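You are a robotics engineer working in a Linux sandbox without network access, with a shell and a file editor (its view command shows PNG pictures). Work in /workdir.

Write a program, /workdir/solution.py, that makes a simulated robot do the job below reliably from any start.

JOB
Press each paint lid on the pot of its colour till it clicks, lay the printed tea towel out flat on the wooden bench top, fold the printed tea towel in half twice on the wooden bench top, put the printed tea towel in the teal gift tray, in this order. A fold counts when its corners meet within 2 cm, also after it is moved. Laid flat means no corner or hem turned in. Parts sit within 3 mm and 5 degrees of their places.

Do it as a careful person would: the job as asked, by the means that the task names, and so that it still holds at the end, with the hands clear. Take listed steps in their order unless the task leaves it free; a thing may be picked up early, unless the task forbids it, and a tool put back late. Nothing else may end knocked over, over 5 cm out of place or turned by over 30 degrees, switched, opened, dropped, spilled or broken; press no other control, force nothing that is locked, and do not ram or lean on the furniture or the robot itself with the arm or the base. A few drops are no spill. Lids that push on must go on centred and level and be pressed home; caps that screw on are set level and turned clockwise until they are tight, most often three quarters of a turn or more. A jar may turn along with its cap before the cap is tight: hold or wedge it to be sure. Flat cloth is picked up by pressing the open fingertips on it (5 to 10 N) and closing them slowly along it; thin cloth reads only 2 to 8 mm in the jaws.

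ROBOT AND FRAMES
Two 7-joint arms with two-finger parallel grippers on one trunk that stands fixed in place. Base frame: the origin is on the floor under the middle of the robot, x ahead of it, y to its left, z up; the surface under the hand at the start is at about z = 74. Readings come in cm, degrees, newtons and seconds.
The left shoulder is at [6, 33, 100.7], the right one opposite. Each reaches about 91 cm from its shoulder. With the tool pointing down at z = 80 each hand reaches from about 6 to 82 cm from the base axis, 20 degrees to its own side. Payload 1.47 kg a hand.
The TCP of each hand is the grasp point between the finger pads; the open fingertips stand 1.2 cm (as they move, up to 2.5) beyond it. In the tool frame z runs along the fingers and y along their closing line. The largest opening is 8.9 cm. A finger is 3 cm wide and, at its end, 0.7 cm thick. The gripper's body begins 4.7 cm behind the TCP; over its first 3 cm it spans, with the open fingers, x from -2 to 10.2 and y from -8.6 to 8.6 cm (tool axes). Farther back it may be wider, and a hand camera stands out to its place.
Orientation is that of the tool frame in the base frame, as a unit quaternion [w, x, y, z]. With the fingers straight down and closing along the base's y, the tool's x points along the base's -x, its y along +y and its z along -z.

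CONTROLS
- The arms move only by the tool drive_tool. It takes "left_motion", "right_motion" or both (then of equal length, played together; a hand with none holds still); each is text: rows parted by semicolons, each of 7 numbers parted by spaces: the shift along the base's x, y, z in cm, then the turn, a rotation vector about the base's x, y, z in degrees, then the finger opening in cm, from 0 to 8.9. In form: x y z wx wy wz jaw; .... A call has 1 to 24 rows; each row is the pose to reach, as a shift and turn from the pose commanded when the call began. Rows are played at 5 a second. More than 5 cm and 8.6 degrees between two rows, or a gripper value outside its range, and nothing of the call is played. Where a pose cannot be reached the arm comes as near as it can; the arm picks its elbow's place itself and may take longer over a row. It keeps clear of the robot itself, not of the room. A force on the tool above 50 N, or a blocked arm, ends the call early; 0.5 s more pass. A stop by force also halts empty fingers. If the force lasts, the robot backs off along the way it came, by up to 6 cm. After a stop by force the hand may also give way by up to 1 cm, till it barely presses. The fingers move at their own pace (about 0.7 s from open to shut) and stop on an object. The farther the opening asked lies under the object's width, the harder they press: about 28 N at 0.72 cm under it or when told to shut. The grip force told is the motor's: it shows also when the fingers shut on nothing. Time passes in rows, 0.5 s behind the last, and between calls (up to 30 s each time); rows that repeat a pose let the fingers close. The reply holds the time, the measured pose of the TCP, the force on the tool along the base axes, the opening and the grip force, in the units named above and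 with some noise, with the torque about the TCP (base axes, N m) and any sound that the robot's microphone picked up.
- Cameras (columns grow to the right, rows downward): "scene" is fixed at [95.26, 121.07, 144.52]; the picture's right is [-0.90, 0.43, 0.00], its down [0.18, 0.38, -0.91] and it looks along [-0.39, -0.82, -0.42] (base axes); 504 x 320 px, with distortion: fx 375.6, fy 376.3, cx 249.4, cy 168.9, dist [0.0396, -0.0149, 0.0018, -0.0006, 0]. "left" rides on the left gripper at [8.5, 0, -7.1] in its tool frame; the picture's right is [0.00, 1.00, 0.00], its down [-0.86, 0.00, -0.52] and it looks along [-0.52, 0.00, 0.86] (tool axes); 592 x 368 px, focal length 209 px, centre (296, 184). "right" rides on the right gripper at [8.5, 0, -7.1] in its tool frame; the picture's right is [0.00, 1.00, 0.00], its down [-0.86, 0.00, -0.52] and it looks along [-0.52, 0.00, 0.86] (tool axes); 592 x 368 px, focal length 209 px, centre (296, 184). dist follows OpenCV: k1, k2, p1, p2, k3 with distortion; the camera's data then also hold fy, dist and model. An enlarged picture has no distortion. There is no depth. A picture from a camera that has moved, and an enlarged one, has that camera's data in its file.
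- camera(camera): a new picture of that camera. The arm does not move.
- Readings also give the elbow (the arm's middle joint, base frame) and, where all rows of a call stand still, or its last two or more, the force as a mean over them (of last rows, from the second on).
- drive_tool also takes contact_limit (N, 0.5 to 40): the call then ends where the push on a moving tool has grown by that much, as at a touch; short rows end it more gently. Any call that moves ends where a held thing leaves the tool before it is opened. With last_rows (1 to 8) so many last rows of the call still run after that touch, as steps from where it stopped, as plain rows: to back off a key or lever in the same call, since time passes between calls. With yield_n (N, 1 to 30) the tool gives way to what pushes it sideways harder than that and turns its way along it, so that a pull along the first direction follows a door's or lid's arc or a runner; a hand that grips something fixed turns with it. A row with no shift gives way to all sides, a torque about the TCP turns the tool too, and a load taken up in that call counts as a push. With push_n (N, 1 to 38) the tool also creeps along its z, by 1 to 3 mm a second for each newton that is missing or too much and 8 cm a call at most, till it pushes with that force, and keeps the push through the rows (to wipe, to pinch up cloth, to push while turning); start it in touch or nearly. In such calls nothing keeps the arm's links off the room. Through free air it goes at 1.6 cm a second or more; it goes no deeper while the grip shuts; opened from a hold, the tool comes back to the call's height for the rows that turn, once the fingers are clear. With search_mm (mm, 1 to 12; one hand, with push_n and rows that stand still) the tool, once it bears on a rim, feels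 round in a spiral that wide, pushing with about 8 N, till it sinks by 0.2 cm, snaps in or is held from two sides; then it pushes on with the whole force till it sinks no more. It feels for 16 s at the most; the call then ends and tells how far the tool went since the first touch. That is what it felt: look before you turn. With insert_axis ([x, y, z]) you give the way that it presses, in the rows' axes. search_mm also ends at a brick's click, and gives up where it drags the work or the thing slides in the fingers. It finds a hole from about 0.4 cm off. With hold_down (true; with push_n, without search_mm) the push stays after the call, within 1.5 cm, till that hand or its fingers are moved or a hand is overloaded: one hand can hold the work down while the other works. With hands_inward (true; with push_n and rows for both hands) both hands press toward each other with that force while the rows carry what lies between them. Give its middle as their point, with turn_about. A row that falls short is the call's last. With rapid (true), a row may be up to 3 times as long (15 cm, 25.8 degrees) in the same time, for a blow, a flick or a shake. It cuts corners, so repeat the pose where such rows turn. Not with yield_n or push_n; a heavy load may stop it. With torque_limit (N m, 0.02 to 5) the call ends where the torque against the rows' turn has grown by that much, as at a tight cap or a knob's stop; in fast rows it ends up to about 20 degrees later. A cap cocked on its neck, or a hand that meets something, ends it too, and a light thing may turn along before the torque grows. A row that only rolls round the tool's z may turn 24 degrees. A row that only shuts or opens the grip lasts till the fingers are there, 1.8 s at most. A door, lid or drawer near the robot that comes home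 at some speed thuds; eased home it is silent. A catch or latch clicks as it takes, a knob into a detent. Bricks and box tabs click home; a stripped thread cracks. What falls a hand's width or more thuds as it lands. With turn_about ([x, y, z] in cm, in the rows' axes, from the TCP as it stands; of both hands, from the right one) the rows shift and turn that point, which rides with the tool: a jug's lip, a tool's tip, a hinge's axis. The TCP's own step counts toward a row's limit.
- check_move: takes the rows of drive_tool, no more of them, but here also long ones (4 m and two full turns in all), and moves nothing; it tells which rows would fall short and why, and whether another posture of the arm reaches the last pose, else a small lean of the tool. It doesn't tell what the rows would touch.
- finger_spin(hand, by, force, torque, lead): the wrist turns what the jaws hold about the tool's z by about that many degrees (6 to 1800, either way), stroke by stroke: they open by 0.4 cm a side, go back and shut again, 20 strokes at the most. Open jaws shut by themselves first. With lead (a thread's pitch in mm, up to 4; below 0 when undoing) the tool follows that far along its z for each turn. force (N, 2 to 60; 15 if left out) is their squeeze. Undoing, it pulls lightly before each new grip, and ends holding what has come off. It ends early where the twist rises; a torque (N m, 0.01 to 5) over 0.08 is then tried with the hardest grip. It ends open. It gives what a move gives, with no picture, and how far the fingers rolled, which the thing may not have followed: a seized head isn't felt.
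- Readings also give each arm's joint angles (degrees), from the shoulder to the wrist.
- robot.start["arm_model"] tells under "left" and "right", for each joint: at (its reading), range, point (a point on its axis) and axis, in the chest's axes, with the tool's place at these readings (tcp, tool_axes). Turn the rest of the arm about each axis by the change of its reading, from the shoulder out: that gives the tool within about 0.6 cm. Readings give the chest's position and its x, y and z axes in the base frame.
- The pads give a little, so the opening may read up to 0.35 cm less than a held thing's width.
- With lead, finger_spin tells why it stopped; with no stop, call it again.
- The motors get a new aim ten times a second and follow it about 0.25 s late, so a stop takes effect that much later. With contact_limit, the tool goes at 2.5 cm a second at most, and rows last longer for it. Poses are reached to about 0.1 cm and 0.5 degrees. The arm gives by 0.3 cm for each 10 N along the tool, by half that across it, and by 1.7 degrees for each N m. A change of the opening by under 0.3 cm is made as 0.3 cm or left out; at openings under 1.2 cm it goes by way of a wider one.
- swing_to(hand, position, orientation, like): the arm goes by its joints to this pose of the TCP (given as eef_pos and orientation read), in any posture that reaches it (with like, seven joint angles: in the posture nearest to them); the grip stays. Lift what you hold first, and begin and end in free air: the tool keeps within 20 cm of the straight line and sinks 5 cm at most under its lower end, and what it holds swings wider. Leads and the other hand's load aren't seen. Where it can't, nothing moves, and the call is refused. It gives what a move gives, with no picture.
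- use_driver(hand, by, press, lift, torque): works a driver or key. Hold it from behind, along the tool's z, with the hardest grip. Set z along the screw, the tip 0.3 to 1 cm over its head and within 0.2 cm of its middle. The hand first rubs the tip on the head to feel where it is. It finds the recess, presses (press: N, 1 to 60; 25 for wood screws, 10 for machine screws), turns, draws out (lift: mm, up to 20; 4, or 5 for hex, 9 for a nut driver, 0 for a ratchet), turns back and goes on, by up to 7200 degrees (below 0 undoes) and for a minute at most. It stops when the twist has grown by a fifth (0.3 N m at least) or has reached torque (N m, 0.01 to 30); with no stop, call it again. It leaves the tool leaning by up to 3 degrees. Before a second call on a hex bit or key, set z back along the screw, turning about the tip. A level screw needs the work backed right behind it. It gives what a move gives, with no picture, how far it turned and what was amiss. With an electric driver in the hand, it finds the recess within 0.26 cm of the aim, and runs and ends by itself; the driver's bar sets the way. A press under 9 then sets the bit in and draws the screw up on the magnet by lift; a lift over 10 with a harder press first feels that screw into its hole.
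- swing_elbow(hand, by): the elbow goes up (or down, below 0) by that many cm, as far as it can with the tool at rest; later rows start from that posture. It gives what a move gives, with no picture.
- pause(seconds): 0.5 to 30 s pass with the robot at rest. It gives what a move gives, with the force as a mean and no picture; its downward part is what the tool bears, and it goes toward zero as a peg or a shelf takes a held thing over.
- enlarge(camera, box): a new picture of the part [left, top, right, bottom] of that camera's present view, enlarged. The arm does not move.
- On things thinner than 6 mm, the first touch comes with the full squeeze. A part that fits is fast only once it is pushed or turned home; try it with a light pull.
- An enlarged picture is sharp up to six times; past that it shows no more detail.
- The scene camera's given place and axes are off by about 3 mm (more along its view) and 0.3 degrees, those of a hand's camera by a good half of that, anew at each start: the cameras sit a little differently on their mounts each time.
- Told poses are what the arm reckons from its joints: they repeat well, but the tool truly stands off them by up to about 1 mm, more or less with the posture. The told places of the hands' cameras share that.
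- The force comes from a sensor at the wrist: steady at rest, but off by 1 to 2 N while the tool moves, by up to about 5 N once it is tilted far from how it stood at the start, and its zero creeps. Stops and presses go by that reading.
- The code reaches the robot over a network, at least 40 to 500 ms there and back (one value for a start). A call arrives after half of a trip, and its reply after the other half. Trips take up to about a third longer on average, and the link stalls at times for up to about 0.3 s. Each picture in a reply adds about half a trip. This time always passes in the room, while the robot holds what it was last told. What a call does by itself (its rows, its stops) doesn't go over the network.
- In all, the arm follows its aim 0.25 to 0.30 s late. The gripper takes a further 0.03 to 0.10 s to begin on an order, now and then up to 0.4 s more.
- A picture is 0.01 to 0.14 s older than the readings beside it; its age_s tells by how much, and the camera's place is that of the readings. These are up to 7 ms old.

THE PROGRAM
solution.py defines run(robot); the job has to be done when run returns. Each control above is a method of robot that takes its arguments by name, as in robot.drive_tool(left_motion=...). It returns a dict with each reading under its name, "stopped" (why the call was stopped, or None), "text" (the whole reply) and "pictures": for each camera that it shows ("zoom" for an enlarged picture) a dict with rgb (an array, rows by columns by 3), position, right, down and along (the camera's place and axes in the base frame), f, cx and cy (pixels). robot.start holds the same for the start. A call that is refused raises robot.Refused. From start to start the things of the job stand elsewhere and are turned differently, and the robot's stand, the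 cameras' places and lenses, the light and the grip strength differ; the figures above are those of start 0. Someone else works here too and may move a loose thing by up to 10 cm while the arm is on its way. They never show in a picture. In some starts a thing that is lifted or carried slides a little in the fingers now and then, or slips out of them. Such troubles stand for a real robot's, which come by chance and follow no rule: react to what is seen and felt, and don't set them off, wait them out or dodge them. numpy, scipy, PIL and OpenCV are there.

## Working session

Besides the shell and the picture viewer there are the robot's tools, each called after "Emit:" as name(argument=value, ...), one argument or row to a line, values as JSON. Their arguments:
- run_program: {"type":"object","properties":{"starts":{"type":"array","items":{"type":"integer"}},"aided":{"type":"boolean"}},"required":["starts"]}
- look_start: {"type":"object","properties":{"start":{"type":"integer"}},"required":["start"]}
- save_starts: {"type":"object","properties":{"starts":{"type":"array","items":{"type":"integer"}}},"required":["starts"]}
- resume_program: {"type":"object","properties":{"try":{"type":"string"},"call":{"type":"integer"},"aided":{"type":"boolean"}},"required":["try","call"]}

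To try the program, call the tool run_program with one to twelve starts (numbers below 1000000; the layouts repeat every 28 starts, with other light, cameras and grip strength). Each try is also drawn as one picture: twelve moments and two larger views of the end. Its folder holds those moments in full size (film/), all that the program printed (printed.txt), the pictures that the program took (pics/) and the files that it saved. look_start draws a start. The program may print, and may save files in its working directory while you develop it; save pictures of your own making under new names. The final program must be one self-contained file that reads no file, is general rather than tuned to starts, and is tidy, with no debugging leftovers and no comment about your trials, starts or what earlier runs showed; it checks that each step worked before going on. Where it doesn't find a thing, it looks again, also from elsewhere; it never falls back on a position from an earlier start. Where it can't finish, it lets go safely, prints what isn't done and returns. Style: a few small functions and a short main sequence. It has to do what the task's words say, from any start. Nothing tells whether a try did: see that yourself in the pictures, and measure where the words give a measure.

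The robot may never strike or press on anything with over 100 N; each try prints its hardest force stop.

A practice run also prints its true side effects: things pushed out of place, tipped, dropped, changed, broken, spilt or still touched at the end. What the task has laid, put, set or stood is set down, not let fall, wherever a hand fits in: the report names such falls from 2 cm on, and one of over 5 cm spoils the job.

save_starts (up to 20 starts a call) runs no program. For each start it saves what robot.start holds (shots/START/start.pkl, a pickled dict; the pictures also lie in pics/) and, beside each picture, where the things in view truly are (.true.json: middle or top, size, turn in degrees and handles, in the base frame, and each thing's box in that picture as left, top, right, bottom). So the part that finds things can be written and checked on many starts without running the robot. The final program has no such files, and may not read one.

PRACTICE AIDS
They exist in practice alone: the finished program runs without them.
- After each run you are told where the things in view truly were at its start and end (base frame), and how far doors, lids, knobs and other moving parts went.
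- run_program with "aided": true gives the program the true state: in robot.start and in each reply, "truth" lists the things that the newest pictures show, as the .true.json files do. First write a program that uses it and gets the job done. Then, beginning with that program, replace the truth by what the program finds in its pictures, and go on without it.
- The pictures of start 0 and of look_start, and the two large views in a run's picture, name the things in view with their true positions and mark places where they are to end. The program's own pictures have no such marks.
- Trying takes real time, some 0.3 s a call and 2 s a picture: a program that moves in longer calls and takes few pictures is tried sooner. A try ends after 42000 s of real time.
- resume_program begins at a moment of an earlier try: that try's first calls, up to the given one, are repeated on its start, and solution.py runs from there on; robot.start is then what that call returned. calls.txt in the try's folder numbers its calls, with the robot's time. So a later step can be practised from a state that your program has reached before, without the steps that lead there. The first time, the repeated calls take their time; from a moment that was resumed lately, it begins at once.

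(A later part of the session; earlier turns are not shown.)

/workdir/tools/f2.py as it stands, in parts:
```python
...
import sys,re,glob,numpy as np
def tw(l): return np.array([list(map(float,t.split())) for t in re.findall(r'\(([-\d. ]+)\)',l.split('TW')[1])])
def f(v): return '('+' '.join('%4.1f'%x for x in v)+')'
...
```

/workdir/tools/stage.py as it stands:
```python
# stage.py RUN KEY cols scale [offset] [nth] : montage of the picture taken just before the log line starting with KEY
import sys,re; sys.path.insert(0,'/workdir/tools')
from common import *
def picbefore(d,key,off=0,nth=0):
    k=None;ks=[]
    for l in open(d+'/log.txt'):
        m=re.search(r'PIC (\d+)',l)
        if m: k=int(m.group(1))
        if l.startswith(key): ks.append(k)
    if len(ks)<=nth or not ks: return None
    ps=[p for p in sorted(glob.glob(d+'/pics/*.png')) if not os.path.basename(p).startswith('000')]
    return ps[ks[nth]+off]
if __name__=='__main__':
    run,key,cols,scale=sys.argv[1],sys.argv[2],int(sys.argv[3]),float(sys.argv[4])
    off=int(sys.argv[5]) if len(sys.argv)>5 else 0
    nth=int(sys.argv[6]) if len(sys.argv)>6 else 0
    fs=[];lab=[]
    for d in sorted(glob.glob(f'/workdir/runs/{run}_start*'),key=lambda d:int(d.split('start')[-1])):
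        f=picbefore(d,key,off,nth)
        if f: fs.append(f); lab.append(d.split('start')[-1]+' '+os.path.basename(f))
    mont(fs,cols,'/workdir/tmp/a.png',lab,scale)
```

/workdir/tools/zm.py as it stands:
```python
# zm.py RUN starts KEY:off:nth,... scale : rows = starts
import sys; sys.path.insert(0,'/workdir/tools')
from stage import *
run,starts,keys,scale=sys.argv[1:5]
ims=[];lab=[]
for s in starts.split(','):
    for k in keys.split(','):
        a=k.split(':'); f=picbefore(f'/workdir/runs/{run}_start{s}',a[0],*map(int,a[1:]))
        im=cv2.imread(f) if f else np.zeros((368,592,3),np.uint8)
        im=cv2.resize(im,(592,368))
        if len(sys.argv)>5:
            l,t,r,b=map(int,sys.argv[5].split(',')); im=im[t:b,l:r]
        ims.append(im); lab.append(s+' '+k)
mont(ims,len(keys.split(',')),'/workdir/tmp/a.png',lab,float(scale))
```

```bash
cd /workdir && sed -i "s/l.split('TW')\[1\])\])/l.split('TW')[1].split('xy')[0])])/" tools/f2.py && python tools/f2.py 030 034 037 038
```

```text
030_start225 z( 1.3  0.9  0.7  1.6) T0.24/0.24 F1 R( 0.8  1.0) L( 0.0  0.0) z( 0.5  0.6  1.1  0.9) T0.2/0.32 
      F2 ( 0.8  0.6  0.1) ( 0.2  0.2  0.3) (-0.4  0.6  1.3) (-0.6 -1.5  1.1) xy 2.5 3d 2.7 T0.4/0.44 [('1.5', '3.2', '0'), ('2.8', '3.2', '0')]
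030_start228 z( 1.6  0.1  1.4  1.6) T0.2/0.28 F1 R( 0.4 -0.1) L(-0.1  0.0) z( 1.0  1.7  1.1  0.6) T0.24/0.28 
      F2 ( 1.1 -0.2  0.8) ( 0.7 -0.0  1.5) (-0.2  0.5  1.5) (-1.6 -0.3  0.9) xy 2.7 3d 2.7 T0.4/0.32 [('0', '3.0', '45'), ('2.8', '3.2', '0')]
030_start249 z( 1.6  0.1  0.6  1.6) T0.25/0.25 F1 R( 0.8 -0.0) L(-0.2  0.1) z( 1.1  1.5  0.9  0.6) T0.25/0.67 
      F2 ( 0.3  0.6  0.5) (-0.0  0.3  1.0) ( 0.7  0.2  1.2) (-0.9 -1.1  1.0) xy 2.1 3d 2.1 T0.36/0.28 [('0', '1.4', '45'), ('2.8', '3.2', '0')]
030_start272 z( 1.5  0.1  0.7  1.7) T0.28/0.28 F1 R( 0.0 -0.0) L(-0.5  0.3) z( 1.1  2.1  0.7  0.6) T0.24/0.63 
      F2 ( 0.5 -0.0  0.4) ( 0.7  0.5  1.6) (-0.2  0.4  2.0) (-1.1 -0.8  1.2) xy 2.2 3d 2.3 T0.38/0.38 [('1.5', '3.2', '0'), ('2.8', '3.2', '0')]
030_start276 z( 0.1  0.8  0.8  1.1) T0.19/0.19 F1 R( 1.1  0.8) L(-0.2 -0.1) z( 0.1  1.9  1.1  0.9) T0.27/0.27 
      F2 (-0.1 -0.2  0.1) (-0.2 -0.4  1.0) ( 0.7  0.6  1.9) (-0.4 -0.1  1.2) xy 1.3 3d 2.1 F0.41/0.27 F0.51/0.32 T0.84/0.27 [('2.8', '3.2', '0'), ('1.0', '4.0', '30')]
034_start281 z( 1.6  0.1  0.1  1.6) T0.26/0.26 F1 R( 0.6  0.4) L( 1.7  0.5) z( 1.2  1.9  1.4  1.1) F0.19/0.35 T0.26/0.35 
      F2 ( 0.1  0.3  0.4) ( 0.2  0.0  0.6) (-0.1  0.6  0.5) (-0.3 -0.9  1.0) xy 1.5 3d 1.6 F0.35/0.29 F0.38/0.32 T0.45/0.77 [('1.5', '1.9', '0'), ('2.8', '3.2', '0')]
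034_start284 z( 1.6  0.1  0.3  1.6) T0.19/0.23 F1 R( 1.1  0.4) L( 1.1  0.0) z( 0.8  2.3  0.4  0.3) F0.15/0.23 T0.34/0.3 
      F2 ( 1.1  0.3  0.7) ( 0.6  0.5  1.6) ( 0.0 -0.0  1.5) (-1.9 -0.7  1.5) xy 3.2 3d 3.3 F0.34/0.34 F0.46/0.3 T0.49/0.42 [('1.5', '2.6', '0'), ('2.8', '3.2', '0')]
034_start293 z( 1.7  0.1  0.1  0.1) T0.25/0.25 F1 R( 0.4 -0.2) L( 1.6 -0.6) z( 1.2  2.0  1.8  0.1) T0.25/0.83 
      F2 ( 0.3  0.4  0.5) ( 0.6  0.4  0.9) (-0.7  1.3  0.4) (-0.4 -1.9  0.7) xy 3.2 3d 3.2 F0.43/0.29 T0.36/0.4 [('1.5', '2.6', '0'), ('2.8', '3.2', '0')]
034_start300 z( 1.5  1.1  0.6  1.6) T0.28/0.2 F1 R( 1.0  0.4) L( 0.2  1.0) z( 1.1  0.3  1.4  1.2) T0.2/0.33 
      F2 ( 0.2  0.9  0.4) (-1.1  1.0  0.3) ( 0.5 -0.6  0.5) ( 0.5 -1.2  0.7) xy 2.7 3d 2.7 F0.45/0.15 T0.45/0.28 [('1.5', '1.9', '0'), ('2.8', '3.2', '0')]
034_start304 z( 1.5  0.1  0.5  1.6) T0.27/0.27 F1 R( 0.4  1.1) L(-0.2  0.5) z( 1.3  1.3  1.1  1.1) T0.23/0.31 
      F2 (-0.2  1.3  0.9) (-1.0  0.5  1.0) ( 0.8 -0.3  1.1) ( 0.4 -1.4  1.2) xy 2.8 3d 2.8 [('1.5', '2.6', '0'), ('2.8', '3.2', '0')]
034_start305 z( 1.6  0.1  0.7  1.6) T0.24/0.24 F1 R( 0.4  0.3) L( 0.3  0.2) z( 1.5  1.6  0.9  0.8) T0.24/0.27 
      F2 ( 0.7  0.8  0.9) ( 0.2  0.2  0.8) (-0.1  0.9  1.1) (-0.9 -2.0  3.0) xy 3.1 3d 3.8 T1.05/0.41 [('1.5', '1.9', '0'), ('2.8', '3.2', '0')]
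034_start307 z( 0.8  1.1  1.2  0.1) T0.23/0.29 F1 R( 0.4  0.9) L( 0.4  0.7) z( 0.4  1.1  2.6  0.1) T0.4/0.92 
      F2 ( 0.4  1.2  0.4) ( 0.2  0.4  0.5) ( 0.5  0.2  0.6) (-1.0 -1.8  2.2) xy 3.2 3d 3.7 T0.33/0.33 [('1.5', '2.6', '0'), ('2.8', '3.2', '0')]
034_start312 z( 1.6  1.7  0.1  1.5) T0.27/0.2 F1 R( 0.5  0.4) L( 0.4  0.5) z( 0.4  0.5  1.7  0.4) F0.27/0.32 T0.24/0.41 
      F2 ( 3.1  4.6  0.1) ( 2.7  4.2  0.3) ( 4.9  3.8  0.6) (-10.5 -12.7  3.1) xy 22.6 3d 22.7 T0.27/0.2 [('1.5', '2.6', '0'), ('2.8', '3.2', '0')]
034_start315 z( 1.2  1.3  0.1  1.6) T0.24/0.2 F1 R( 1.1 -0.1) L( 0.4  0.7) z( 0.3  0.5  1.6  1.0) T0.24/0.2 
      F2 ( 0.2  1.2  0.3) (-1.0  1.1  0.9) (-0.1 -0.5  0.8) ( 0.8 -1.9  1.1) xy 3.5 3d 3.5 T0.41/0.41 [('1.5', '1.9', '0'), ('2.8', '3.2', '0')]
037_start328 z( 1.7  0.1  0.1  1.5) T0.25/0.25 F1 R( 0.9 -0.2) L( 0.1  0.3) z( 1.4  1.7  1.2  1.1) T0.33/0.33 [('2.8', '2.0', '90'), ('2.8', '3.2', '0')]
037_start332 z( 0.8  0.4  1.9  1.6) T0.24/0.21 F1 R(-0.3 -0.1) L( 0.4 -0.4) z( 0.3  0.4  0.7  0.9) T0.28/0.35 
      F2 ( 0.3 -0.4  0.2) ( 0.6 -0.3  0.4) ( 0.3  0.4  1.2) (-1.2  0.1  1.0) xy 1.8 3d 1.9 T0.21/0.45 [('2.8', '2.0', '90'), ('2.8', '3.2', '0')]
037_start335 z( 1.5  0.4  0.6  1.6) T0.27/0.24 F1 R( 0.7  0.1) L( 0.1  0.2) z( 0.9  1.4  1.1  1.0) T0.24/0.31 
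      F2 ( 0.9 -0.2  0.5) ( 0.3 -0.3  1.0) ( 0.4 -0.5  1.3) (-1.5  1.0  1.3) xy 2.7 3d 2.8 T0.41/0.37 [('2.8', '2.0', '90'), ('2.8', '3.2', '0')]
037_start337 z( 0.1  1.7  0.5  1.6) T0.28/0.2 F1 R( 1.0  0.2) L( 0.5  0.7) z( 0.1  0.6  1.4  1.2) T0.28/0.31 [('2.8', '2.0', '90'), ('2.8', '3.2', '0')]
037_start340 z( 1.4  1.2  0.7  1.6) T0.2/0.2 F1 R( 0.6 -0.2) L( 0.4  0.5) z( 0.8  0.7  0.5  0.6) T0.32/0.24 [('5.0', '3.4', '0'), ('2.0', '3.2', '0')]
037_start343 z( 0.1  0.1  0.1  1.6) T0.25/0.25 F1 R( 1.5 -0.3) L( 0.7 -0.2) z( 0.1  2.5  1.6  1.2) T0.25/0.36 
      F2 ( 0.4 -0.5  0.1) ( 0.1 -0.5  0.7) ( 0.7 -0.0  0.8) (-1.3  1.0  0.6) xy 2.3 3d 2.3 F0.32/0.4 T0.51/0.55 [('2.8', '2.0', '90'), ('2.8', '3.2', '0')]
037_start349 z( 0.4  0.1  1.1  1.6) T0.2/0.23 F1 R( 2.3  0.6) L( 1.0  0.0) z( 0.4  1.9  0.5  0.9) T0.32/0.43 [('2.8', '2.0', '90'), ('2.8', '3.2', '0')]
037_start356 z( 1.5  0.1  0.4  1.5) T0.24/0.24 F1 R( 1.0 -0.4) L( 0.3  0.2) z( 1.2  1.7  1.0  1.0) T0.32/0.35 
      F2 ( 0.8 -0.7  0.6) ( 0.3 -0.3  0.6) ( 0.1  0.6  0.6) (-1.0  0.5  0.6) xy 2.2 3d 2.2 T0.32/0.35 [('2.8', '2.0', '90'), ('2.8', '3.2', '0')]
037_start360 z( 0.1  0.1  0.3  1.3) T0.25/0.25 F1 R( 1.1  0.6) L( 1.3 -0.3) z( 0.1  1.7  1.0  0.6) T0.51/0.29 
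      F2 (-0.1  0.8  0.1) ( 0.0  0.5  0.8) ( 0.2  0.3  2.1) (-0.3 -1.8  2.4) xy 2.6 3d 3.5 T0.21/0.36 [('5.0', '3.4', '0'), ('2.0', '3.2', '0')]
037_start363 z( 1.9  0.1  0.1  1.6) T0.23/0.23 F1 R( 0.5 -0.4) L( 0.7  0.5) z( 1.5  1.8  1.7  1.2) T0.27/0.27 
      F2 ( 1.0 -0.7  0.7) ( 0.7 -0.4  0.8) (-0.6  0.5  0.1) (-1.0  0.4  2.1) xy 2.2 3d 2.6 T0.27/0.4 [('2.8', '2.0', '90'), ('2.8', '3.2', '0')]
038_start365 z( 0.9  1.1  0.9  1.6) T0.27/0.27 F1 R( 0.5  0.4) L( 0.2  0.3) z( 0.1  0.6  0.6  0.5) T0.23/0.23 
      F2 ( 0.5  1.0  0.1) ( 1.0 -0.6  0.3) ( 0.3 -0.1  1.4) (-1.8 -0.2  0.8) xy 2.8 3d 2.9 T0.47/0.23 [('1.8', '2.0', '90'), ('2.3', '2.0', '0')]
038_start368 z( 1.3  0.1  0.5  1.6) T0.29/0.9 F1 R( 2.4  0.9) L( 0.0  0.1) z( 1.2  1.5  1.2  1.0) T0.19/0.26 
      F2 ( 1.0  0.0  0.8) (-1.4 -1.0  0.6) ( 0.7  0.3  1.7) (-0.4  0.6  1.7) xy 2.6 3d 2.7 T0.38/0.29 T0.48/0.29 [('1.8', '2.0', '90'), ('2.3', '2.0', '0')]
038_start371 z( 1.4  2.5  0.2  0.1) T0.2/0.29 F1 R(-0.4 -0.3) L(-1.6  1.1) z( 0.2  0.1  0.9  0.1) F0.0/0.2 [('2.2', '2.0', '90'), ('2.3', '2.0', '0')]
038_start377 z( 1.1  0.1  0.1  1.6) T0.23/0.23 F1 R( 0.2 -0.2) L( 0.1 -0.3) z( 1.0  1.4  1.7  1.4) T0.23/0.21 
      F2 ( 0.1  1.1  0.9) (-0.1  1.2  1.2) ( 0.7 -1.6  1.2) (-0.7 -0.9  0.8) xy 2.9 3d 2.9 F0.23/0.32 T0.32/0.4 [('2.2', '2.0', '90'), ('2.3', '2.0', '0')]
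038_start384 z( 0.1  0.9  1.0  1.7) F0.19/0.15 T0.19/0.25 F1 R( 1.5  0.7) L( 0.8  0.0) z( 0.1  0.5  0.5  1.6) F0.15/0.19 T0.25/0.31 [('1.8', '2.0', '90'), ('2.3', '2.5', '0')]
038_start388 z( 1.6  1.4  1.1  1.6) T0.76/0.23 F1 R( 0.8  0.1) L(-0.2  0.9) z( 1.0  0.6  0.4  0.3) F0.15/0.19 T0.19/0.3 
      F2 ( 1.0  0.1  0.1) ( 0.2 -0.6  0.3) (-0.0 -0.4  1.9) (-1.1  0.9  1.1) xy 2.2 3d 2.5 [('1.8', '2.0', '90'), ('2.3', '2.5', '0')]
038_start389 z( 1.5  1.5  0.2  1.6) T0.25/0.2 F1 R( 1.2  0.1) L( 0.0  0.9) z( 1.0  0.3  1.4  1.3) T0.2/0.28 
      F2 ( 0.8 -0.0  0.4) (-0.2  0.4  0.3) ( 0.2 -0.4  0.5) (-0.7  0.2  1.1) xy 1.5 3d 1.7 [('2.2', '2.0', '90'), ('2.3', '2.5', '0')]
038_start391 z( 1.4  1.6  0.6  1.6) T0.26/0.2 F1 R(-0.2  0.1) L(-1.6  1.0) z( 0.4  0.4  0.7  0.6) F0.26/0.2 T0.23/0.26 
      F2 ( 3.6  5.1  0.3) ( 5.3  3.4  0.1) ( 5.0  4.6  0.6) (-13.9 -13.2  0.5) xy 26.0 3d 26.0 T0.26/0.2 [('2.2', '2.0', '90'), ('2.3', '2.5', '0')]
038_start393 z( 1.5  1.0  0.5  0.6) T0.23/0.23 F1 R( 0.7 -0.1) L( 0.7 -0.1) z( 0.7  0.6  1.7  0.1) F0.17/0.26 F0.2/0.23 T0.23/0.26 
      F2 ( 0.0  0.0  0.2) ( 0.8 -0.4  0.1) ( 1.0  0.3  0.2) (-1.8  0.0  3.2) xy 2.8 3d 4.1 T0.23/0.36 F0.23/0.4 F0.23/0.49 F0.23/0.96 [('1.8', '2.0', '90'), ('2.3', '2.0', '0')]
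038_start396 z( 0.1  1.2  0.6  1.5) T0.29/0.21 F1 R( 0.9  0.1) L(-0.2  0.9) z( 0.1  0.3  1.0  0.9) T0.21/0.21 
      F2 ( 1.0  1.4  0.1) ( 1.4  0.1  0.3) (-1.3 -2.0  3.3) (-1.0  0.3  2.1) xy 4.2 3d 5.2 F0.25/0.25 F0.25/0.4 F0.29/0.36 [('1.8', '2.0', '90'), ('2.3', '2.0', '0')]
038_start399 z( 1.5  1.0  1.0  1.6) T0.26/0.2 F1 R( 0.7  0.1) L( 0.2  0.3) z( 0.9  0.6  0.8  0.8) T0.26/0.2 
      F2 ( 0.6 -0.1  0.1) (-0.3 -0.1  0.3) ( 0.1  0.1  0.8) (-0.4  0.1  0.9) xy 1.0 3d 1.3 T0.17/0.2 T0.33/0.2 [('2.2', '2.0', '90'), ('2.3', '2.0', '0')]
038_start405 z( 2.0  0.1  0.1  0.1) T0.24/0.24 F1 R( 0.6 -0.2) L( 2.0  0.6) z( 1.4  1.9  1.4  0.1) F0.2/0.2 F0.2/0.28 F0.2/0.32 [('2.2', '2.0', '90'), ('2.3', '2.0', '0')]
```

```bash
cd /workdir && for s in 389 365 399; do echo == $s; awk '/FOLDED/{n++} n>=2' runs/038_start$s/log.txt | grep -vE "PIC|TRAYSEEN|Z_" | tail -42 | head -30 | cut -c1-230; done
```

```text
== 389
FOLDED [26.34, 18.05] 449.36 TW (64.3 -12.6 0.3) (63.0 -13.0 1.0) (63.8 -12.3 0.5) (63.4 -13.0 0.3) xy 1.4 xyz 1.5 open 0.26 top 2.6
#143 [840] t=235.1  l n=12 [59.9, 2.86, 84.15, 187.0, -0.02, 0.34] F[0.0, 0.1, 0.3] w8.88 j7=52 | r n=12 [39.95, 0.25, 84.0, 186.54, -0.34, -0.02] F[0.0, 0.4, 0.0] w8.88 j7=39 |   
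ENDS 4 0 [62.55, 4.08] [37.5, 0.98] TW (64.3 -12.6 0.3) (63.0 -13.0 1.0) (63.8 -12.3 0.5) (63.4 -13.0 0.3) xy 1.4 xyz 1.5 open 0.26 top 2.6
#146 [845] t=237.7  l n=4 [59.53, 3.66, 75.81, 187.12, 1.18, -7.85] F[0.1, 0.2, 0.1] w2.40 j7=52 | r n=4 [40.49, 1.35, 75.87, 187.12, 1.19, -7.97] F[-0.6, 0.8, 0.2] w2.40 j7=50 |   
#147 [852] t=239.1  l n=4 [59.67, 3.62, 74.45, 187.01, 0.96, -8.1] F[-0.9, 0.6, 3.3] w2.40 j7=51 | r n=4 [40.52, 1.36, 74.38, 187.12, 1.19, -8.08] F[0.0, 0.1, 1.3] w2.40 j7=51 |   
LOAD [3.2, -2.58, 0.42, 0.05] [1.1, 3.29, 0.42, 0.05]
#148 [857] t=239.9  l n=1 [59.68, 3.59, 74.39, 187.02, 1.35, -10.72] F[-1.9, 1.1, 5.5] w2.40 j7=50 | r n=1 [40.54, 1.37, 74.29, 187.12, 1.19, -8.08] F[-0.3, -0.4, 5.9] w2.45 j7=51 |   
LOAD [5.4, 2.15, 0.54, -0.28] [5.7, 2.63, 0.42, -0.27]
#149 [861] t=240.7  l n=1 [59.68, 3.59, 74.38, 187.02, 1.2, -10.16] F[-2.4, 1.6, 7.8] w2.40 j7=50 | r n=1 [40.54, 1.38, 74.28, 187.24, 1.06, -7.63] F[-0.9, -1.1, 8.0] w2.45 j7=50 |   
LOAD [7.7, 2.64, 0.51, -0.41] [7.8, 0.78, 0.39, -0.38]
PRESS
#150 [870] t=242.1  l n=4 [59.83, 2.49, 74.45, 187.14, 1.33, -10.26] F[-1.5, 2.3, 6.9] w0.33 j7=51 | r n=4 [40.8, 0.42, 74.4, 187.24, 1.38, -7.27] F[0.8, 1.5, 7.9] w0.60 j7=49 |   
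SHUT [59.83, 2.49, 74.45] TW (64.2 -13.0 0.3) (63.2 -12.3 0.8) (63.6 -12.8 0.4) (63.2 -13.4 0.3) xy 1.2 xyz 1.3 open 0.25 top 2.4
#152 [880] t=243.7  l n=5 [59.65, 2.52, 77.74, 187.11, -0.02, 0.34] F[0.1, 0.3, 0.0] w0.20 j7=54 | r n=5 [40.43, -0.11, 77.8, 187.0, -0.34, -0.14] F[0.0, 0.1, 0.1] w0.00 j7=40 |  stopped in row 4 (right hand): the held thing left 
SETBACK stopped in row 4 (right hand): the held thing left the tool; the commanded pose is now the measured one ['finish', 'put_in_tray', 'take_edge', 'close_on', 'carry']
#153 [886] t=244.9 swing_elbow l n=1 [59.62, 2.49, 77.77, 187.11, -0.13, 0.22] F[0.4, 0.1, 0.0] w0.20 j7=45 | {'hand': 'left', 'by': 15}  ['left hand out of reach, approached as far as the arm can: row 1']
#154 [890] t=245.8 swing_elbow r n=1 [40.44, -0.09, 77.79, 187.0, -0.33, -0.25] F[-0.1, 0.3, -0.3] w0.00 j7=40 | {'hand': 'right', 'by': 15}  ['right hand out of reach, approached as far as the arm can: row 1']
#155 [894] t=247.0  l n=1 [59.64, 2.53, 77.75, 187.11, -0.02, 0.34] F[0.3, 0.0, 0.0] w4.00 j7=45 | r n=1 [40.44, -0.09, 77.79, 187.0, -0.33, -0.25] F[-0.1, 0.4, -0.1] w4.00 j7=40 |   
#156 [896] t=248.8  l n=6 [59.57, 12.52, 87.94, 187.0, -0.13, 0.22] F[0.0, 0.1, 0.3] w4.00 j7=33 |   
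#157 [897] t=250.6  r n=6 [40.38, -10.09, 87.97, 187.0, -0.34, -0.02] F[-0.5, -0.2, -0.1] w4.00 j7=25 |   
== 365
FOLDED [26.98, 19.15] 474.24 TW (65.1 -13.3 0.1) (62.8 -12.1 0.7) (64.9 -12.3 1.2) (65.7 -11.9 0.2) xy 2.9 xyz 2.9 open 0.28 top 2.3
#223 [1808] t=490.9  l n=10 [61.75, 3.26, 84.12, 187.45, 0.23, 0.01] F[-0.1, 0.2, -0.1] w8.89 j7=43 | r n=10 [41.15, 0.51, 84.03, 187.22, -0.23, -0.01] F[0.0, -0.4, -0.5] w8.89 j7=37 |   
ENDS 4 0 [64.71, 4.44] [38.63, 1.03] TW (65.1 -13.3 0.1) (62.8 -12.1 0.7) (64.9 -12.3 1.2) (65.7 -11.9 0.2) xy 2.9 xyz 2.9 open 0.28 top 2.3
#226 [1815] t=495.0  l n=4 [61.59, 4.0, 75.71, 187.47, 0.97, -7.75] F[0.2, 0.0, 0.2] w2.42 j7=39 | r n=4 [41.55, 1.36, 75.84, 187.82, 1.23, -7.85] F[0.2, -0.3, -0.1] w2.42 j7=46 |   
#227 [1828] t=497.6  l n=4 [61.81, 4.03, 74.36, 187.35, 0.96, -7.86] F[-0.6, -0.1, 1.8] w2.42 j7=38 | r n=4 [41.7, 1.42, 74.43, 187.35, 1.08, -7.86] F[0.8, -0.6, 1.9] w2.42 j7=47 |   
LOAD [1.6, -1.52, 0.42, 0.05] [2.0, -3.79, 0.42, 0.05]
#228 [1836] t=498.8  l n=1 [61.81, 4.02, 74.35, 187.36, 1.09, -7.98] F[-2.9, 1.0, 7.0] w2.42 j7=38 | r n=1 [41.71, 1.49, 74.31, 187.35, 1.19, -7.85] F[0.9, -1.0, 6.0] w2.46 j7=47 |   
LOAD [6.8, 5.0, 0.42, -0.27] [6.1, -4.31, 0.42, -0.27]
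#229 [1844] t=500.0  l n=1 [61.83, 3.99, 74.34, 187.35, 0.9, -6.84] F[-2.9, 0.3, 8.1] w2.42 j7=39 | r n=1 [41.7, 1.63, 74.35, 187.37, 1.31, -9.69] F[-1.5, -0.8, 7.6] w2.46 j7=48 |   
LOAD [7.9, 0.9, 0.35, -0.3] [7.7, 6.2, 0.52, -0.43]
#230 [1853] t=501.3  l n=1 [61.83, 3.99, 74.34, 187.35, 0.9, -6.84] F[-2.8, 0.5, 8.1] w2.42 j7=39 | r n=1 [41.7, 1.6, 74.31, 187.48, 1.13, -8.55] F[-0.9, -0.8, 8.1] w2.42 j7=47 |   
LOAD [7.9, 0.53, 0.35, -0.31] [8.2, -3.57, 0.44, -0.4]
#231 [1861] t=502.5  l n=1 [61.83, 3.98, 74.34, 187.35, 1.02, -6.94] F[-2.3, 0.1, 8.2] w2.42 j7=39 | r n=1 [41.66, 1.62, 74.31, 187.13, 1.28, -9.46] F[-1.2, -0.5, 8.0] w2.46 j7=48 |   
LOAD [8.0, 1.38, 0.36, -0.32] [8.1, 3.46, 0.51, -0.43]
PRESS
#232 [1875] t=504.4  l n=4 [62.05, 3.01, 74.4, 187.35, 1.14, -6.94] F[-1.6, 2.6, 9.1] w0.51 j7=40 | r n=4 [41.81, 0.41, 74.32, 187.25, 1.17, -9.46] F[0.4, 1.3, 5.5] w0.23 j7=47 |   
SHUT [62.05, 3.01, 74.4] TW (65.0 -13.4 0.1) (62.9 -11.9 0.8) (64.8 -12.4 1.1) (65.5 -12.0 0.2) xy 2.6 xyz 2.7 open 0.26 top 2.2
#234 [1900] t=507.2  l n=5 [61.72, 2.76, 80.04, 187.68, -0.34, -0.02] F[-0.5, -0.1, -0.1] w0.47 j7=44 | r n=5 [41.69, 0.08, 80.23, 187.45, -0.11, -0.12] F[0.1, -0.1, -0.4] w0.23 j7=37 |   
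HELD True 0.47 0.23 [61.72, 2.76, 80.04] [41.69, 0.08, 80.23] TW (64.9 -11.2 0.1) (62.8 -9.9 0.7) (64.7 -10.3 1.2) (65.4 -9.9 0.2) xy 2.6 xyz 2.6 open 0.23 top 7.3
#237 [1938] t=513.3  l n=17 [57.62, 38.17, 96.04, 269.84, -0.08, 0.24] F[0.3, -0.5, 0.2] w0.43 j7=84 | r n=17 [57.59, 17.96, 96.01, 269.75, 10.1, 9.89] F[-0.2, 0.0, -0.8] w0.23 j7=-40 |   
HUNG TW (56.8 39.0 4.4) (58.6 38.2 7.1) (58.2 39.0 5.5) (58.3 40.5 6.2) xy 2.3 xyz 3.3 open 0.06 top 23.4
#241 [1988] t=519.3  l n=14 [41.13, 37.78, 79.51, 271.62, 0.08, -0.24] F[0.3, -0.6, 0.0] w0.43 j7=83 | r n=14 [41.79, 17.36, 79.5, 271.94, 0.24, -0.08] F[-0.3, 0.1, -0.5] w0.23 j7=-30 |   
#242 [2007] t=521.4  l n=5 [37.47, 37.57, 75.07, 271.62, 0.0, -0.16] F[-0.5, -0.1, 1.8] w0.47 j7=82 | r n=5 [38.06, 17.38, 75.12, 271.78, -0.49, -0.01] F[-0.7, 0.4, 0.6] w0.23 j7=-27 |   
DOWN [37.47, 37.57, 75.07] [38.06, 17.38, 75.12] TW (53.8 38.8 0.5) (52.0 38.5 1.4) (53.2 39.2 1.2) (52.7 40.2 0.5) xy 1.8 xyz 2.0 open 0.25 top 3.6
#245 [2032] t=524.9  l n=4 [36.52, 37.54, 78.24, 271.62, -0.16, -0.0] F[-0.3, 0.3, -0.6] w1.95 j7=83 | r n=4 [37.1, 17.33, 78.34, 271.78, -0.41, 0.07] F[-0.1, -0.2, -0.4] w1.95 j7=-26 |   
LOOSE TW (53.9 38.7 0.5) (52.1 38.5 1.3) (53.3 39.2 1.2) (52.7 40.1 0.5) xy 1.8 xyz 2.0 open 0.26 top 3.6
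#248 [2035] t=528.1  l n=3 [37.46, 37.72, 83.99, 271.62, -0.16, -0.0] F[-0.4, 0.2, -0.1] w1.95 j7=83 | r n=3 [38.15, 17.33, 83.97, 271.78, 0.24, -0.08] F[-0.4, -0.1, -0.1] w1.95 j7=-28 |   
LAID TW (53.9 38.7 0.5) (52.1 38.5 1.3) (53.3 39.2 1.2) (52.7 40.1 0.5) xy 1.8 xyz 2.0 open 0.26 top 3.6
#251 [2039] t=533.1  l n=12 [44.85, 29.65, 96.02, 270.16, 0.08, 0.24] F[0.1, 0.2, 0.0] w8.89 j7=93 | r n=12 [51.57, -16.35, 98.0, 180.0, 0.23, 0.46] F[0.0, -0.1, 0.0] w8.89 j7=19 |   
END TW (53.9 38.7 0.5) (52.1 38.5 1.3) (53.3 39.2 1.2) (52.7 40.1 0.5) xy 1.8 xyz 2.0 open 0.26 top 3.6
== 399
BEHIND 0.0
HELD True 0.17 0.2 [59.33, -15.11, 79.56] [38.89, -18.18, 79.87] TW (63.6 -23.3 0.6) (60.3 -17.2 4.3) (60.2 -16.7 2.9) (62.8 -23.4 0.5) xy 7.4 xyz 7.9 open 0.27 top 7.3
#156 [926] t=246.3  l n=7 [61.13, -22.17, 75.05, 280.88, 14.28, -14.19] F[-0.2, -0.7, 3.9] w0.17 j7=121 | r n=7 [40.67, -25.19, 74.74, 190.78, -0.12, 0.1] F[0.4, 0.3, -0.1] w0.20 j7=8 |   
DOWN [61.13, -22.17, 75.05] [40.67, -25.19, 74.74] TW (63.6 -23.6 0.5) (61.4 -24.3 0.4) (59.7 -22.7 0.3) (62.7 -23.7 0.4) xy 4.0 xyz 4.0 open 0.25 top 3.0
#159 [935] t=248.9  l n=7 [61.95, -20.86, 77.93, 280.95, 14.16, -13.77] F[-0.1, 0.5, 0.2] w3.43 j7=120 | r n=7 [40.98, -26.81, 77.9, 190.91, -0.01, 0.11] F[0.3, 0.5, -1.1] w3.37 j7=-7 |   
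LOOSE TW (63.6 -23.6 0.5) (62.1 -23.8 0.6) (59.6 -22.9 0.4) (62.8 -23.6 0.4) xy 4.1 xyz 4.1 open 0.26 top 2.3
#162 [941] t=251.5  l n=4 [58.83, -22.57, 76.48, 280.69, 5.39, -17.48] F[0.0, 0.3, 0.4] w1.32 j7=119 | r n=4 [40.29, -22.98, 76.28, 190.73, 3.85, -20.11] F[0.1, 0.8, -0.6] w1.25 j7=25 |   
#163 [946] t=253.2  l n=5 [58.95, -22.52, 74.91, 280.6, 5.85, -17.26] F[0.3, 0.2, 3.3] w1.32 j7=118 | r n=5 [40.2, -23.08, 74.79, 190.73, 3.87, -20.23] F[0.2, 0.7, 0.3] w1.25 j7=22 |   
LOAD [2.9, -5.49, -0.12, 0.45] [0.9, -3.99, -0.12, 0.45]
#164 [949] t=254.0  l n=1 [58.99, -22.54, 74.89, 280.69, 5.95, -17.34] F[-1.0, 1.2, 5.2] w1.32 j7=119 | r n=1 [40.22, -22.91, 74.64, 190.84, 3.87, -20.11] F[-0.8, 1.6, 4.0] w1.25 j7=22 |   
LOAD [4.8, -4.76, -0.12, 0.22] [4.6, -7.04, -0.12, 0.17]
PRESS
#165 [963] t=256.7  l n=10 [61.04, -22.28, 74.46, 280.6, 4.49, -17.64] F[-2.7, 0.5, 5.3] w5.84 j7=122 | r n=10 [40.78, -25.32, 74.3, 190.59, 3.83, -18.83] F[1.6, 2.1, 3.0] w5.97 j7=18 |   
#166 [968] t=258.3  l n=5 [61.17, -21.82, 83.65, 280.95, 14.25, -13.85] F[0.1, 0.3, 0.0] w5.78 j7=122 | r n=5 [40.52, -25.27, 83.91, 190.78, -0.15, 0.33] F[0.4, 0.1, -0.4] w5.81 j7=27 |   
LAID TW (64.6 -23.4 0.4) (63.3 -23.1 0.8) (61.0 -23.5 0.6) (63.7 -23.5 0.4) xy 3.6 xyz 3.6 open 0.26 top 2.3
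#169 [971] t=262.1  l n=13 [47.98, 24.95, 115.96, 179.89, -0.11, -0.34] F[0.2, 0.4, -0.1] w8.84 j7=0 | r n=13 [51.12, -17.4, 95.93, 180.0, -0.34, -0.46] F[0.3, 0.0, -0.9] w8.88 j7=26 |   
FOLDED [25.03, 17.95] 422.72 TW (64.6 -23.4 0.4) (63.3 -23.1 0.8) (61.0 -23.5 0.6) (63.7 -23.5 0.4) xy 3.6 xyz 3.6 open 0.26 top 2.3
#172 [974] t=266.2  l n=11 [58.58, -8.76, 84.12, 189.98, -0.03, 0.34] F[0.0, 0.1, 0.3] w8.84 j7=30 | r n=11 [40.09, -11.95, 84.04, 189.76, 0.0, 0.0] F[0.2, 0.6, -0.6] w8.88 j7=35 |   
ENDS 4 0 [61.95, -6.82] [37.37, -11.33] TW (64.6 -23.4 0.4) (63.3 -23.1 0.8) (61.0 -23.5 0.6) (63.7 -23.5 0.4) xy 3.6 xyz 3.6 open 0.26 top 2.3
#175 [979] t=268.8  l n=4 [58.96, -7.4, 75.69, 190.59, 1.31, -7.94] F[-0.1, 0.4, 0.4] w2.44 j7=19 | r n=4 [40.27, -10.76, 75.82, 190.35, 1.27, -7.71] F[0.2, 0.4, -1.1] w2.41 j7=11 |   
#176 [986] t=270.2  l n=4 [59.02, -7.31, 74.54, 190.0, 1.28, -8.06] F[-0.4, 0.3, 3.1] w2.44 j7=17 | r n=4 [40.42, -10.77, 74.5, 190.36, 1.67, -8.26] F[1.0, 0.2, 2.1] w2.41 j7=10 |   
LOAD [2.7, -1.46, 0.42, 0.05] [3.2, -7.27, 0.42, 0.05]
#177 [991] t=271.2  l n=1 [59.09, -7.38, 74.47, 189.89, 1.4, -8.17] F[-0.7, 0.2, 5.6] w2.48 j7=17 | r n=1 [40.51, -10.71, 74.35, 190.37, 2.1, -10.41] F[1.2, 0.9, 4.8] w2.44 j7=11 |   
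LOAD [5.2, -4.91, 0.42, -0.24] [5.9, -4.71, 0.54, -0.28]
#178 [994] t=272.0  l n=1 [59.15, -7.32, 74.4, 189.91, 2.27, -10.29] F[-0.5, 0.1, 6.0] w2.48 j7=15 | r n=1 [40.47, -10.68, 74.37, 190.39, 2.48, -12.11] F[0.6, 0.2, 6.8] w2.44 j7=13 |   
LOAD [5.6, 1.79, 0.54, -0.46] [7.9, 0.79, 0.66, -0.45]
PRESS
#179 [1002] t=273.5  l n=4 [59.41, -8.44, 74.75, 190.02, 2.29, -10.4] F[-2.1, 2.8, 10.3] w0.53 j7=17 | r n=4 [40.75, -11.75, 74.42, 190.5, 2.6, -11.98] F[1.6, 2.5, 3.8] w0.63 j7=12 |   
SHUT [59.41, -8.44, 74.75] TW (64.4 -23.7 0.4) (63.2 -23.1 0.8) (60.9 -23.7 0.8) (63.5 -23.8 0.4) xy 3.5 xyz 3.5 open 0.26 top 1.9
#181 [1016] t=275.3  l n=5 [59.04, -8.53, 79.82, 190.67, -0.49, 0.3] F[0.3, 0.2, -0.3] w0.33 j7=29 | r n=5 [40.37, -12.24, 80.26, 190.55, -0.07, -0.47] F[0.2, 0.3, -1.1] w0.20 j7=17 |   
```

```bash
cd /workdir && python tools/zm.py 038 365,368,377,399 "HUNG:-2:0,HUNG:-1:0,HUNG:0:0,END :0:0" 0.66 && echo ok
```

```text
ok
```

View /workdir/tmp/a.png

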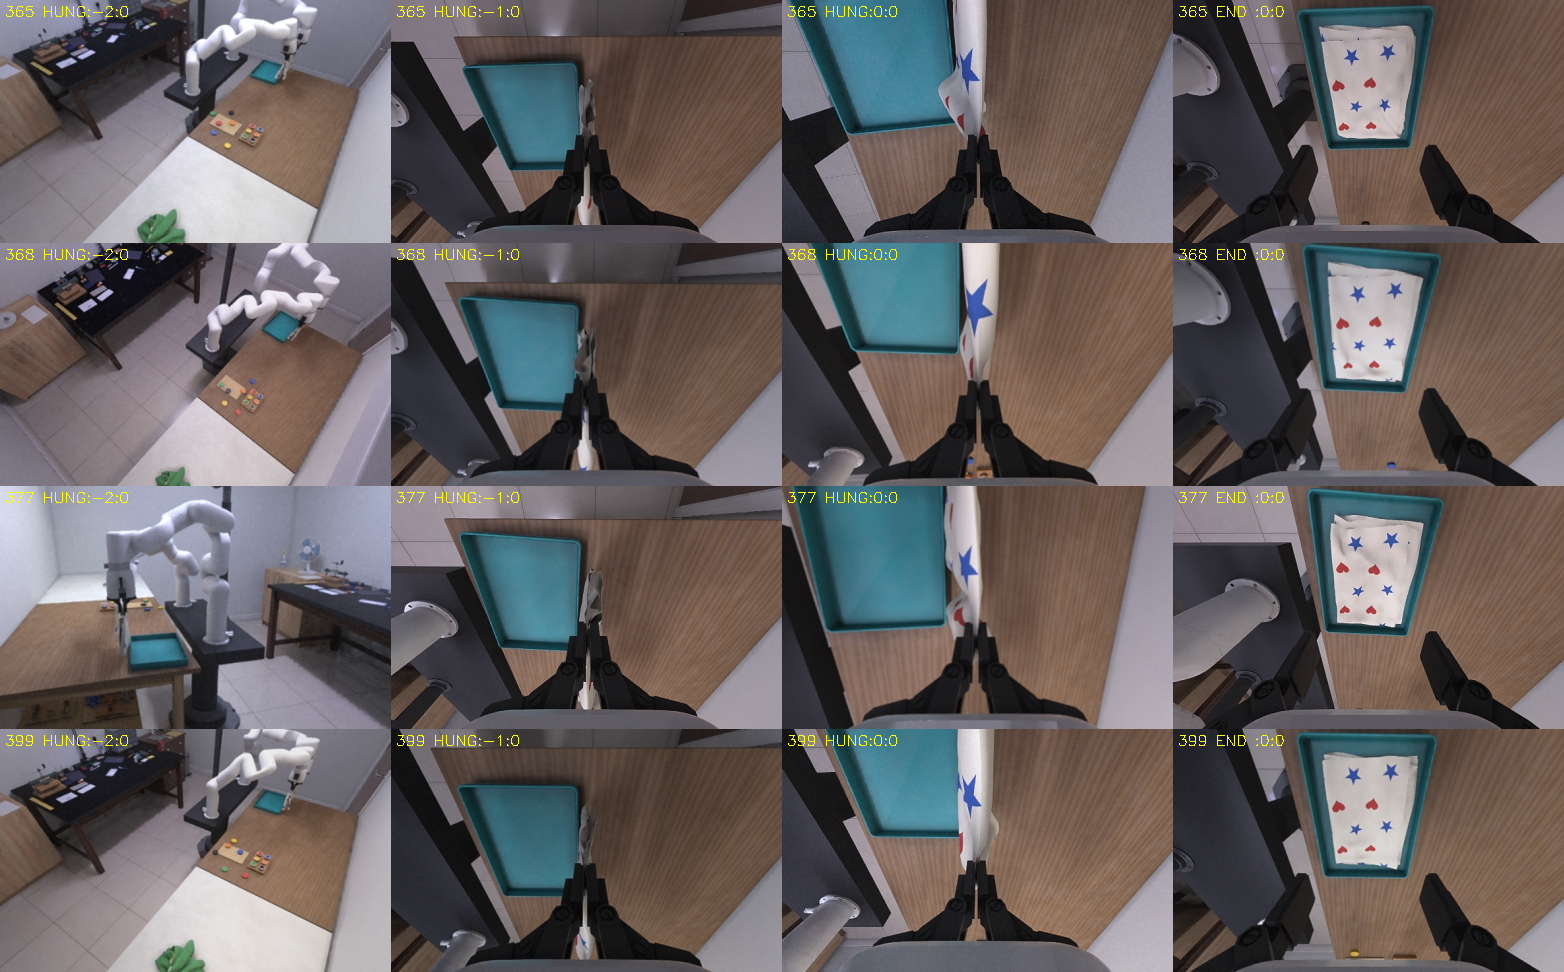

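```bash
cd /workdir && for s in 384 388 371 377; do echo == $s; grep -B9 -m1 "^SETBACK" runs/038_start$s/log.txt | cut -c1-260; done; python tools/zm.py 038 384,388 "SETBACK:-1:0,SETBACK:0:0" 1 && echo ok
```

```text
== 384
#143 [866] PIC 44 left [[59.7, -28.3, 74.1], [52.2, -1.1, 81.2], [52.0, -1.1, 80.5], [58.3, -27.7, 74.5]] 0.39 82.6
BEHIND 0.0
#144 [868] PIC 45 left [166, 130, 426, 292] [[59.7, -28.3, 74.1], [52.2, -1.1, 81.2], [52.0, -1.1, 80.5], [58.3, -27.7, 74.5]] 0.39 82.6
#145 [869] PIC 46 right [166, 130, 426, 292] [[59.7, -28.3, 74.1], [52.2, -1.1, 81.2], [52.0, -1.1, 80.5], [58.3, -27.7, 74.5]] 0.39 82.6
Z_edge 0.25 0.31
HELD True 0.25 0.31 [53.91, -2.73, 79.7] [34.88, -3.98, 79.88] TW (59.7 -28.3 0.1) (52.2 -1.1 7.2) (52.0 -1.1 6.5) (58.3 -27.7 0.5) xy 28.3 xyz 29.1 open 0.39 top 8.6
#146 [899] t=243.2  l n=20 [55.77, -3.89, 80.94, 247.57, -0.79, 0.16] F[-8.7, 0.8, 0.1] w0.28 j7=82 | r n=20 [37.46, -4.74, 81.17, 184.47, 0.33, 0.24] F[8.3, -0.6, -0.1] w0.31 j7=35 |   
#147 [901] PIC 47 left [[64.8, -8.0, 74.1], [54.7, -6.2, 82.4], [55.0, -5.9, 81.7], [63.4, -7.5, 74.5]] 0.24 83.7
#148 [902] PIC 48 right [[64.8, -8.0, 74.1], [54.7, -6.2, 82.4], [55.0, -5.9, 81.7], [63.4, -7.5, 74.5]] 0.24 83.7
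SETBACK the towel is not to be seen ['finish', 'fold_across', 'turn_over', 'ends_below', 'ends', 'corner', 'points']
== 388
LAID TW (59.5 -12.4 0.1) (57.4 -13.2 1.1) (58.5 -11.9 1.9) (58.7 -11.7 0.3) xy 2.2 xyz 2.5 open 0.25 top 2.9
#151 [1030] t=275.1  l n=12 [48.13, 30.3, 115.87, 180.11, 0.11, 0.23] F[0.1, 0.7, 0.2] w8.89 j7=2 | r n=12 [48.02, -4.22, 96.04, 180.34, -0.34, 0.11] F[0.0, -0.1, 0.4] w8.89 j7=34 |   
#152 [1031] PIC 51 left [[59.5, -12.4, 74.1], [57.4, -13.2, 75.1], [58.5, -11.9, 75.9], [58.7, -11.7, 74.3]] 0.25 76.9
TRAYSEEN [34.34, 28.37] [29.82, 22.75] 88.21 [35.1, 28.4, 74.4] -92.0
#153 [1032] PIC 52 right [[59.5, -12.4, 74.1], [57.4, -13.2, 75.1], [58.5, -11.9, 75.9], [58.7, -11.7, 74.3]] 0.25 76.9
FOLDED [36.8, 37.4] 881.32 TW (59.5 -12.4 0.1) (57.4 -13.2 1.1) (58.5 -11.9 1.9) (58.7 -11.7 0.3) xy 2.2 xyz 2.5 open 0.25 top 2.9
#154 [1034] t=280.2  l n=12 [56.78, -11.08, 84.11, 272.68, 0.16, 0.0] F[-0.4, 0.4, -0.1] w8.89 j7=142 | r n=12 [24.69, -11.99, 83.95, 182.29, 0.35, -0.22] F[0.1, 0.2, 0.4] w8.89 j7=40 |   
#155 [1035] PIC 53 left [[59.5, -12.4, 74.1], [57.4, -13.2, 75.1], [58.5, -11.9, 75.9], [58.7, -11.7, 74.3]] 0.25 76.9
#156 [1035] PIC 54 right [[59.5, -12.4, 74.1], [57.4, -13.2, 75.1], [58.5, -11.9, 75.9], [58.7, -11.7, 74.3]] 0.25 76.9
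SETBACK the towel is not to be seen ['finish', 'practise', 'ends_below', 'ends', 'corner', 'points']
== 371
PRESS
#44 [382] t=96.7  r n=7 [50.77, -36.73, 74.37, 212.52, -0.08, -0.14] F[0.8, -0.7, 2.1] w0.16 j7=-23 |   
#45 [387] t=97.8  r n=2 [50.7, -36.67, 76.62, 212.05, 0.33, 0.09] F[0.3, -0.2, -0.1] w0.16 j7=-26 |   
#46 [408] t=102.5  l n=20 [68.23, -7.91, 111.1, 179.53, 24.97, -16.33] F[-0.2, -5.1, 0.1] w0.29 j7=46 | r n=20 [68.41, -48.44, 111.16, 89.59, 11.35, -2.64] F[0.6, 4.7, 0.4] w0.16 j7=82 |   
#47 [423] t=105.8  l n=13 [32.74, -7.83, 78.67, 180.11, 0.34, -0.34] F[-0.3, -5.9, -0.4] w0.29 j7=79 | r n=13 [32.47, -48.7, 78.39, 90.16, 0.24, 0.41] F[0.5, 5.9, 0.1] w0.16 j7=51 |   
#48 [432] t=107.7  r n=3 [32.43, -48.89, 85.42, 90.32, 0.41, -0.24] F[0.1, 0.0, -0.1] w3.48 j7=50 |   
#49 [443] t=110.2  r n=8 [56.57, -26.31, 97.92, 90.32, -0.24, -0.08] F[0.0, -0.1, 0.1] w8.88 j7=102 |   
#50 [444] PIC 9 right [[48.4, -53.6, 74.1], [38.7, -43.4, 77.1], [31.6, -7.3, 78.4], [46.6, -34.0, 74.4]] 0.35 79.8
EARS [41.15, -16.75] 12.74 [] [49.1, 36.6, 1.0, 30.4] [37.6, 26.9, 14.1, 18.1]
SETBACK the fingers did not get the corner ['spread', 'take_ear']
== 377
#65 [521] PIC 9 left [[25.1, -13.0, 74.1], [32.8, 21.0, 74.3], [77.2, 13.9, 74.6], [74.4, -15.9, 74.4]] 0.87 76.0
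TRAYSEEN [35.94, 39.32] [29.47, 21.95] 86.05 [36.1, 39.4, 74.4] -94.0
#66 [522] PIC 10 right [[25.1, -13.0, 74.1], [32.8, 21.0, 74.3], [77.2, 13.9, 74.6], [74.4, -15.9, 74.4]] 0.87 76.0
VIEW_flat 1 False 90 0.91 TW (25.1 -13.0 0.1) (32.8 21.0 0.3) (77.2 13.9 0.6) (74.4 -15.9 0.4) xy 58.6 xyz 58.6 open 0.87 top 2.0 [([24.6, -12.9], np.float64(0.0)), ([33.1, 21.1], np.float64(0.0)), ([74.8, -16.4], np.float64(0.0))]
#67 [524] t=138.6  l n=10 [35.26, 18.09, 83.98, 256.76, -0.05, 0.25] F[-0.5, 0.2, 0.0] w8.88 j7=48 | r n=10 [28.38, -11.59, 84.08, 76.76, 0.04, 0.32] F[0.5, -0.4, 0.2] w8.88 j7=136 |   
#68 [524] PIC 11 left [[25.1, -13.0, 74.1], [32.8, 21.0, 74.3], [77.2, 13.9, 74.6], [74.4, -15.9, 74.4]] 0.87 76.0
#69 [525] PIC 12 right [[25.1, -13.0, 74.1], [32.8, 21.0, 74.3], [77.2, 13.9, 74.6], [74.4, -15.9, 74.4]] 0.87 76.0
ENDS 1 0 [33.05, 20.77] [25.05, -13.18] TW (25.1 -13.0 0.1) (32.8 21.0 0.3) (77.2 13.9 0.6) (74.4 -15.9 0.4) xy 58.6 xyz 58.6 open 0.87 top 2.0
#70 [526] t=140.2  l n=4 [35.07, 18.03, 83.61, 256.93, 0.18, 0.14] F[-0.2, 0.3, 0.3] w4.16 j7=48 | r n=4 [27.44, -11.3, 81.84, 76.68, 0.73, -0.0] F[0.2, -0.1, 0.3] w4.16 j7=138 |   ["left hand out of reach, approached as far as the arm can: row 1 (row 1: the a
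SETBACK a hand fell short ['spread', 'take_edge', 'close_on', 'stroke', 'carry']
ok
```

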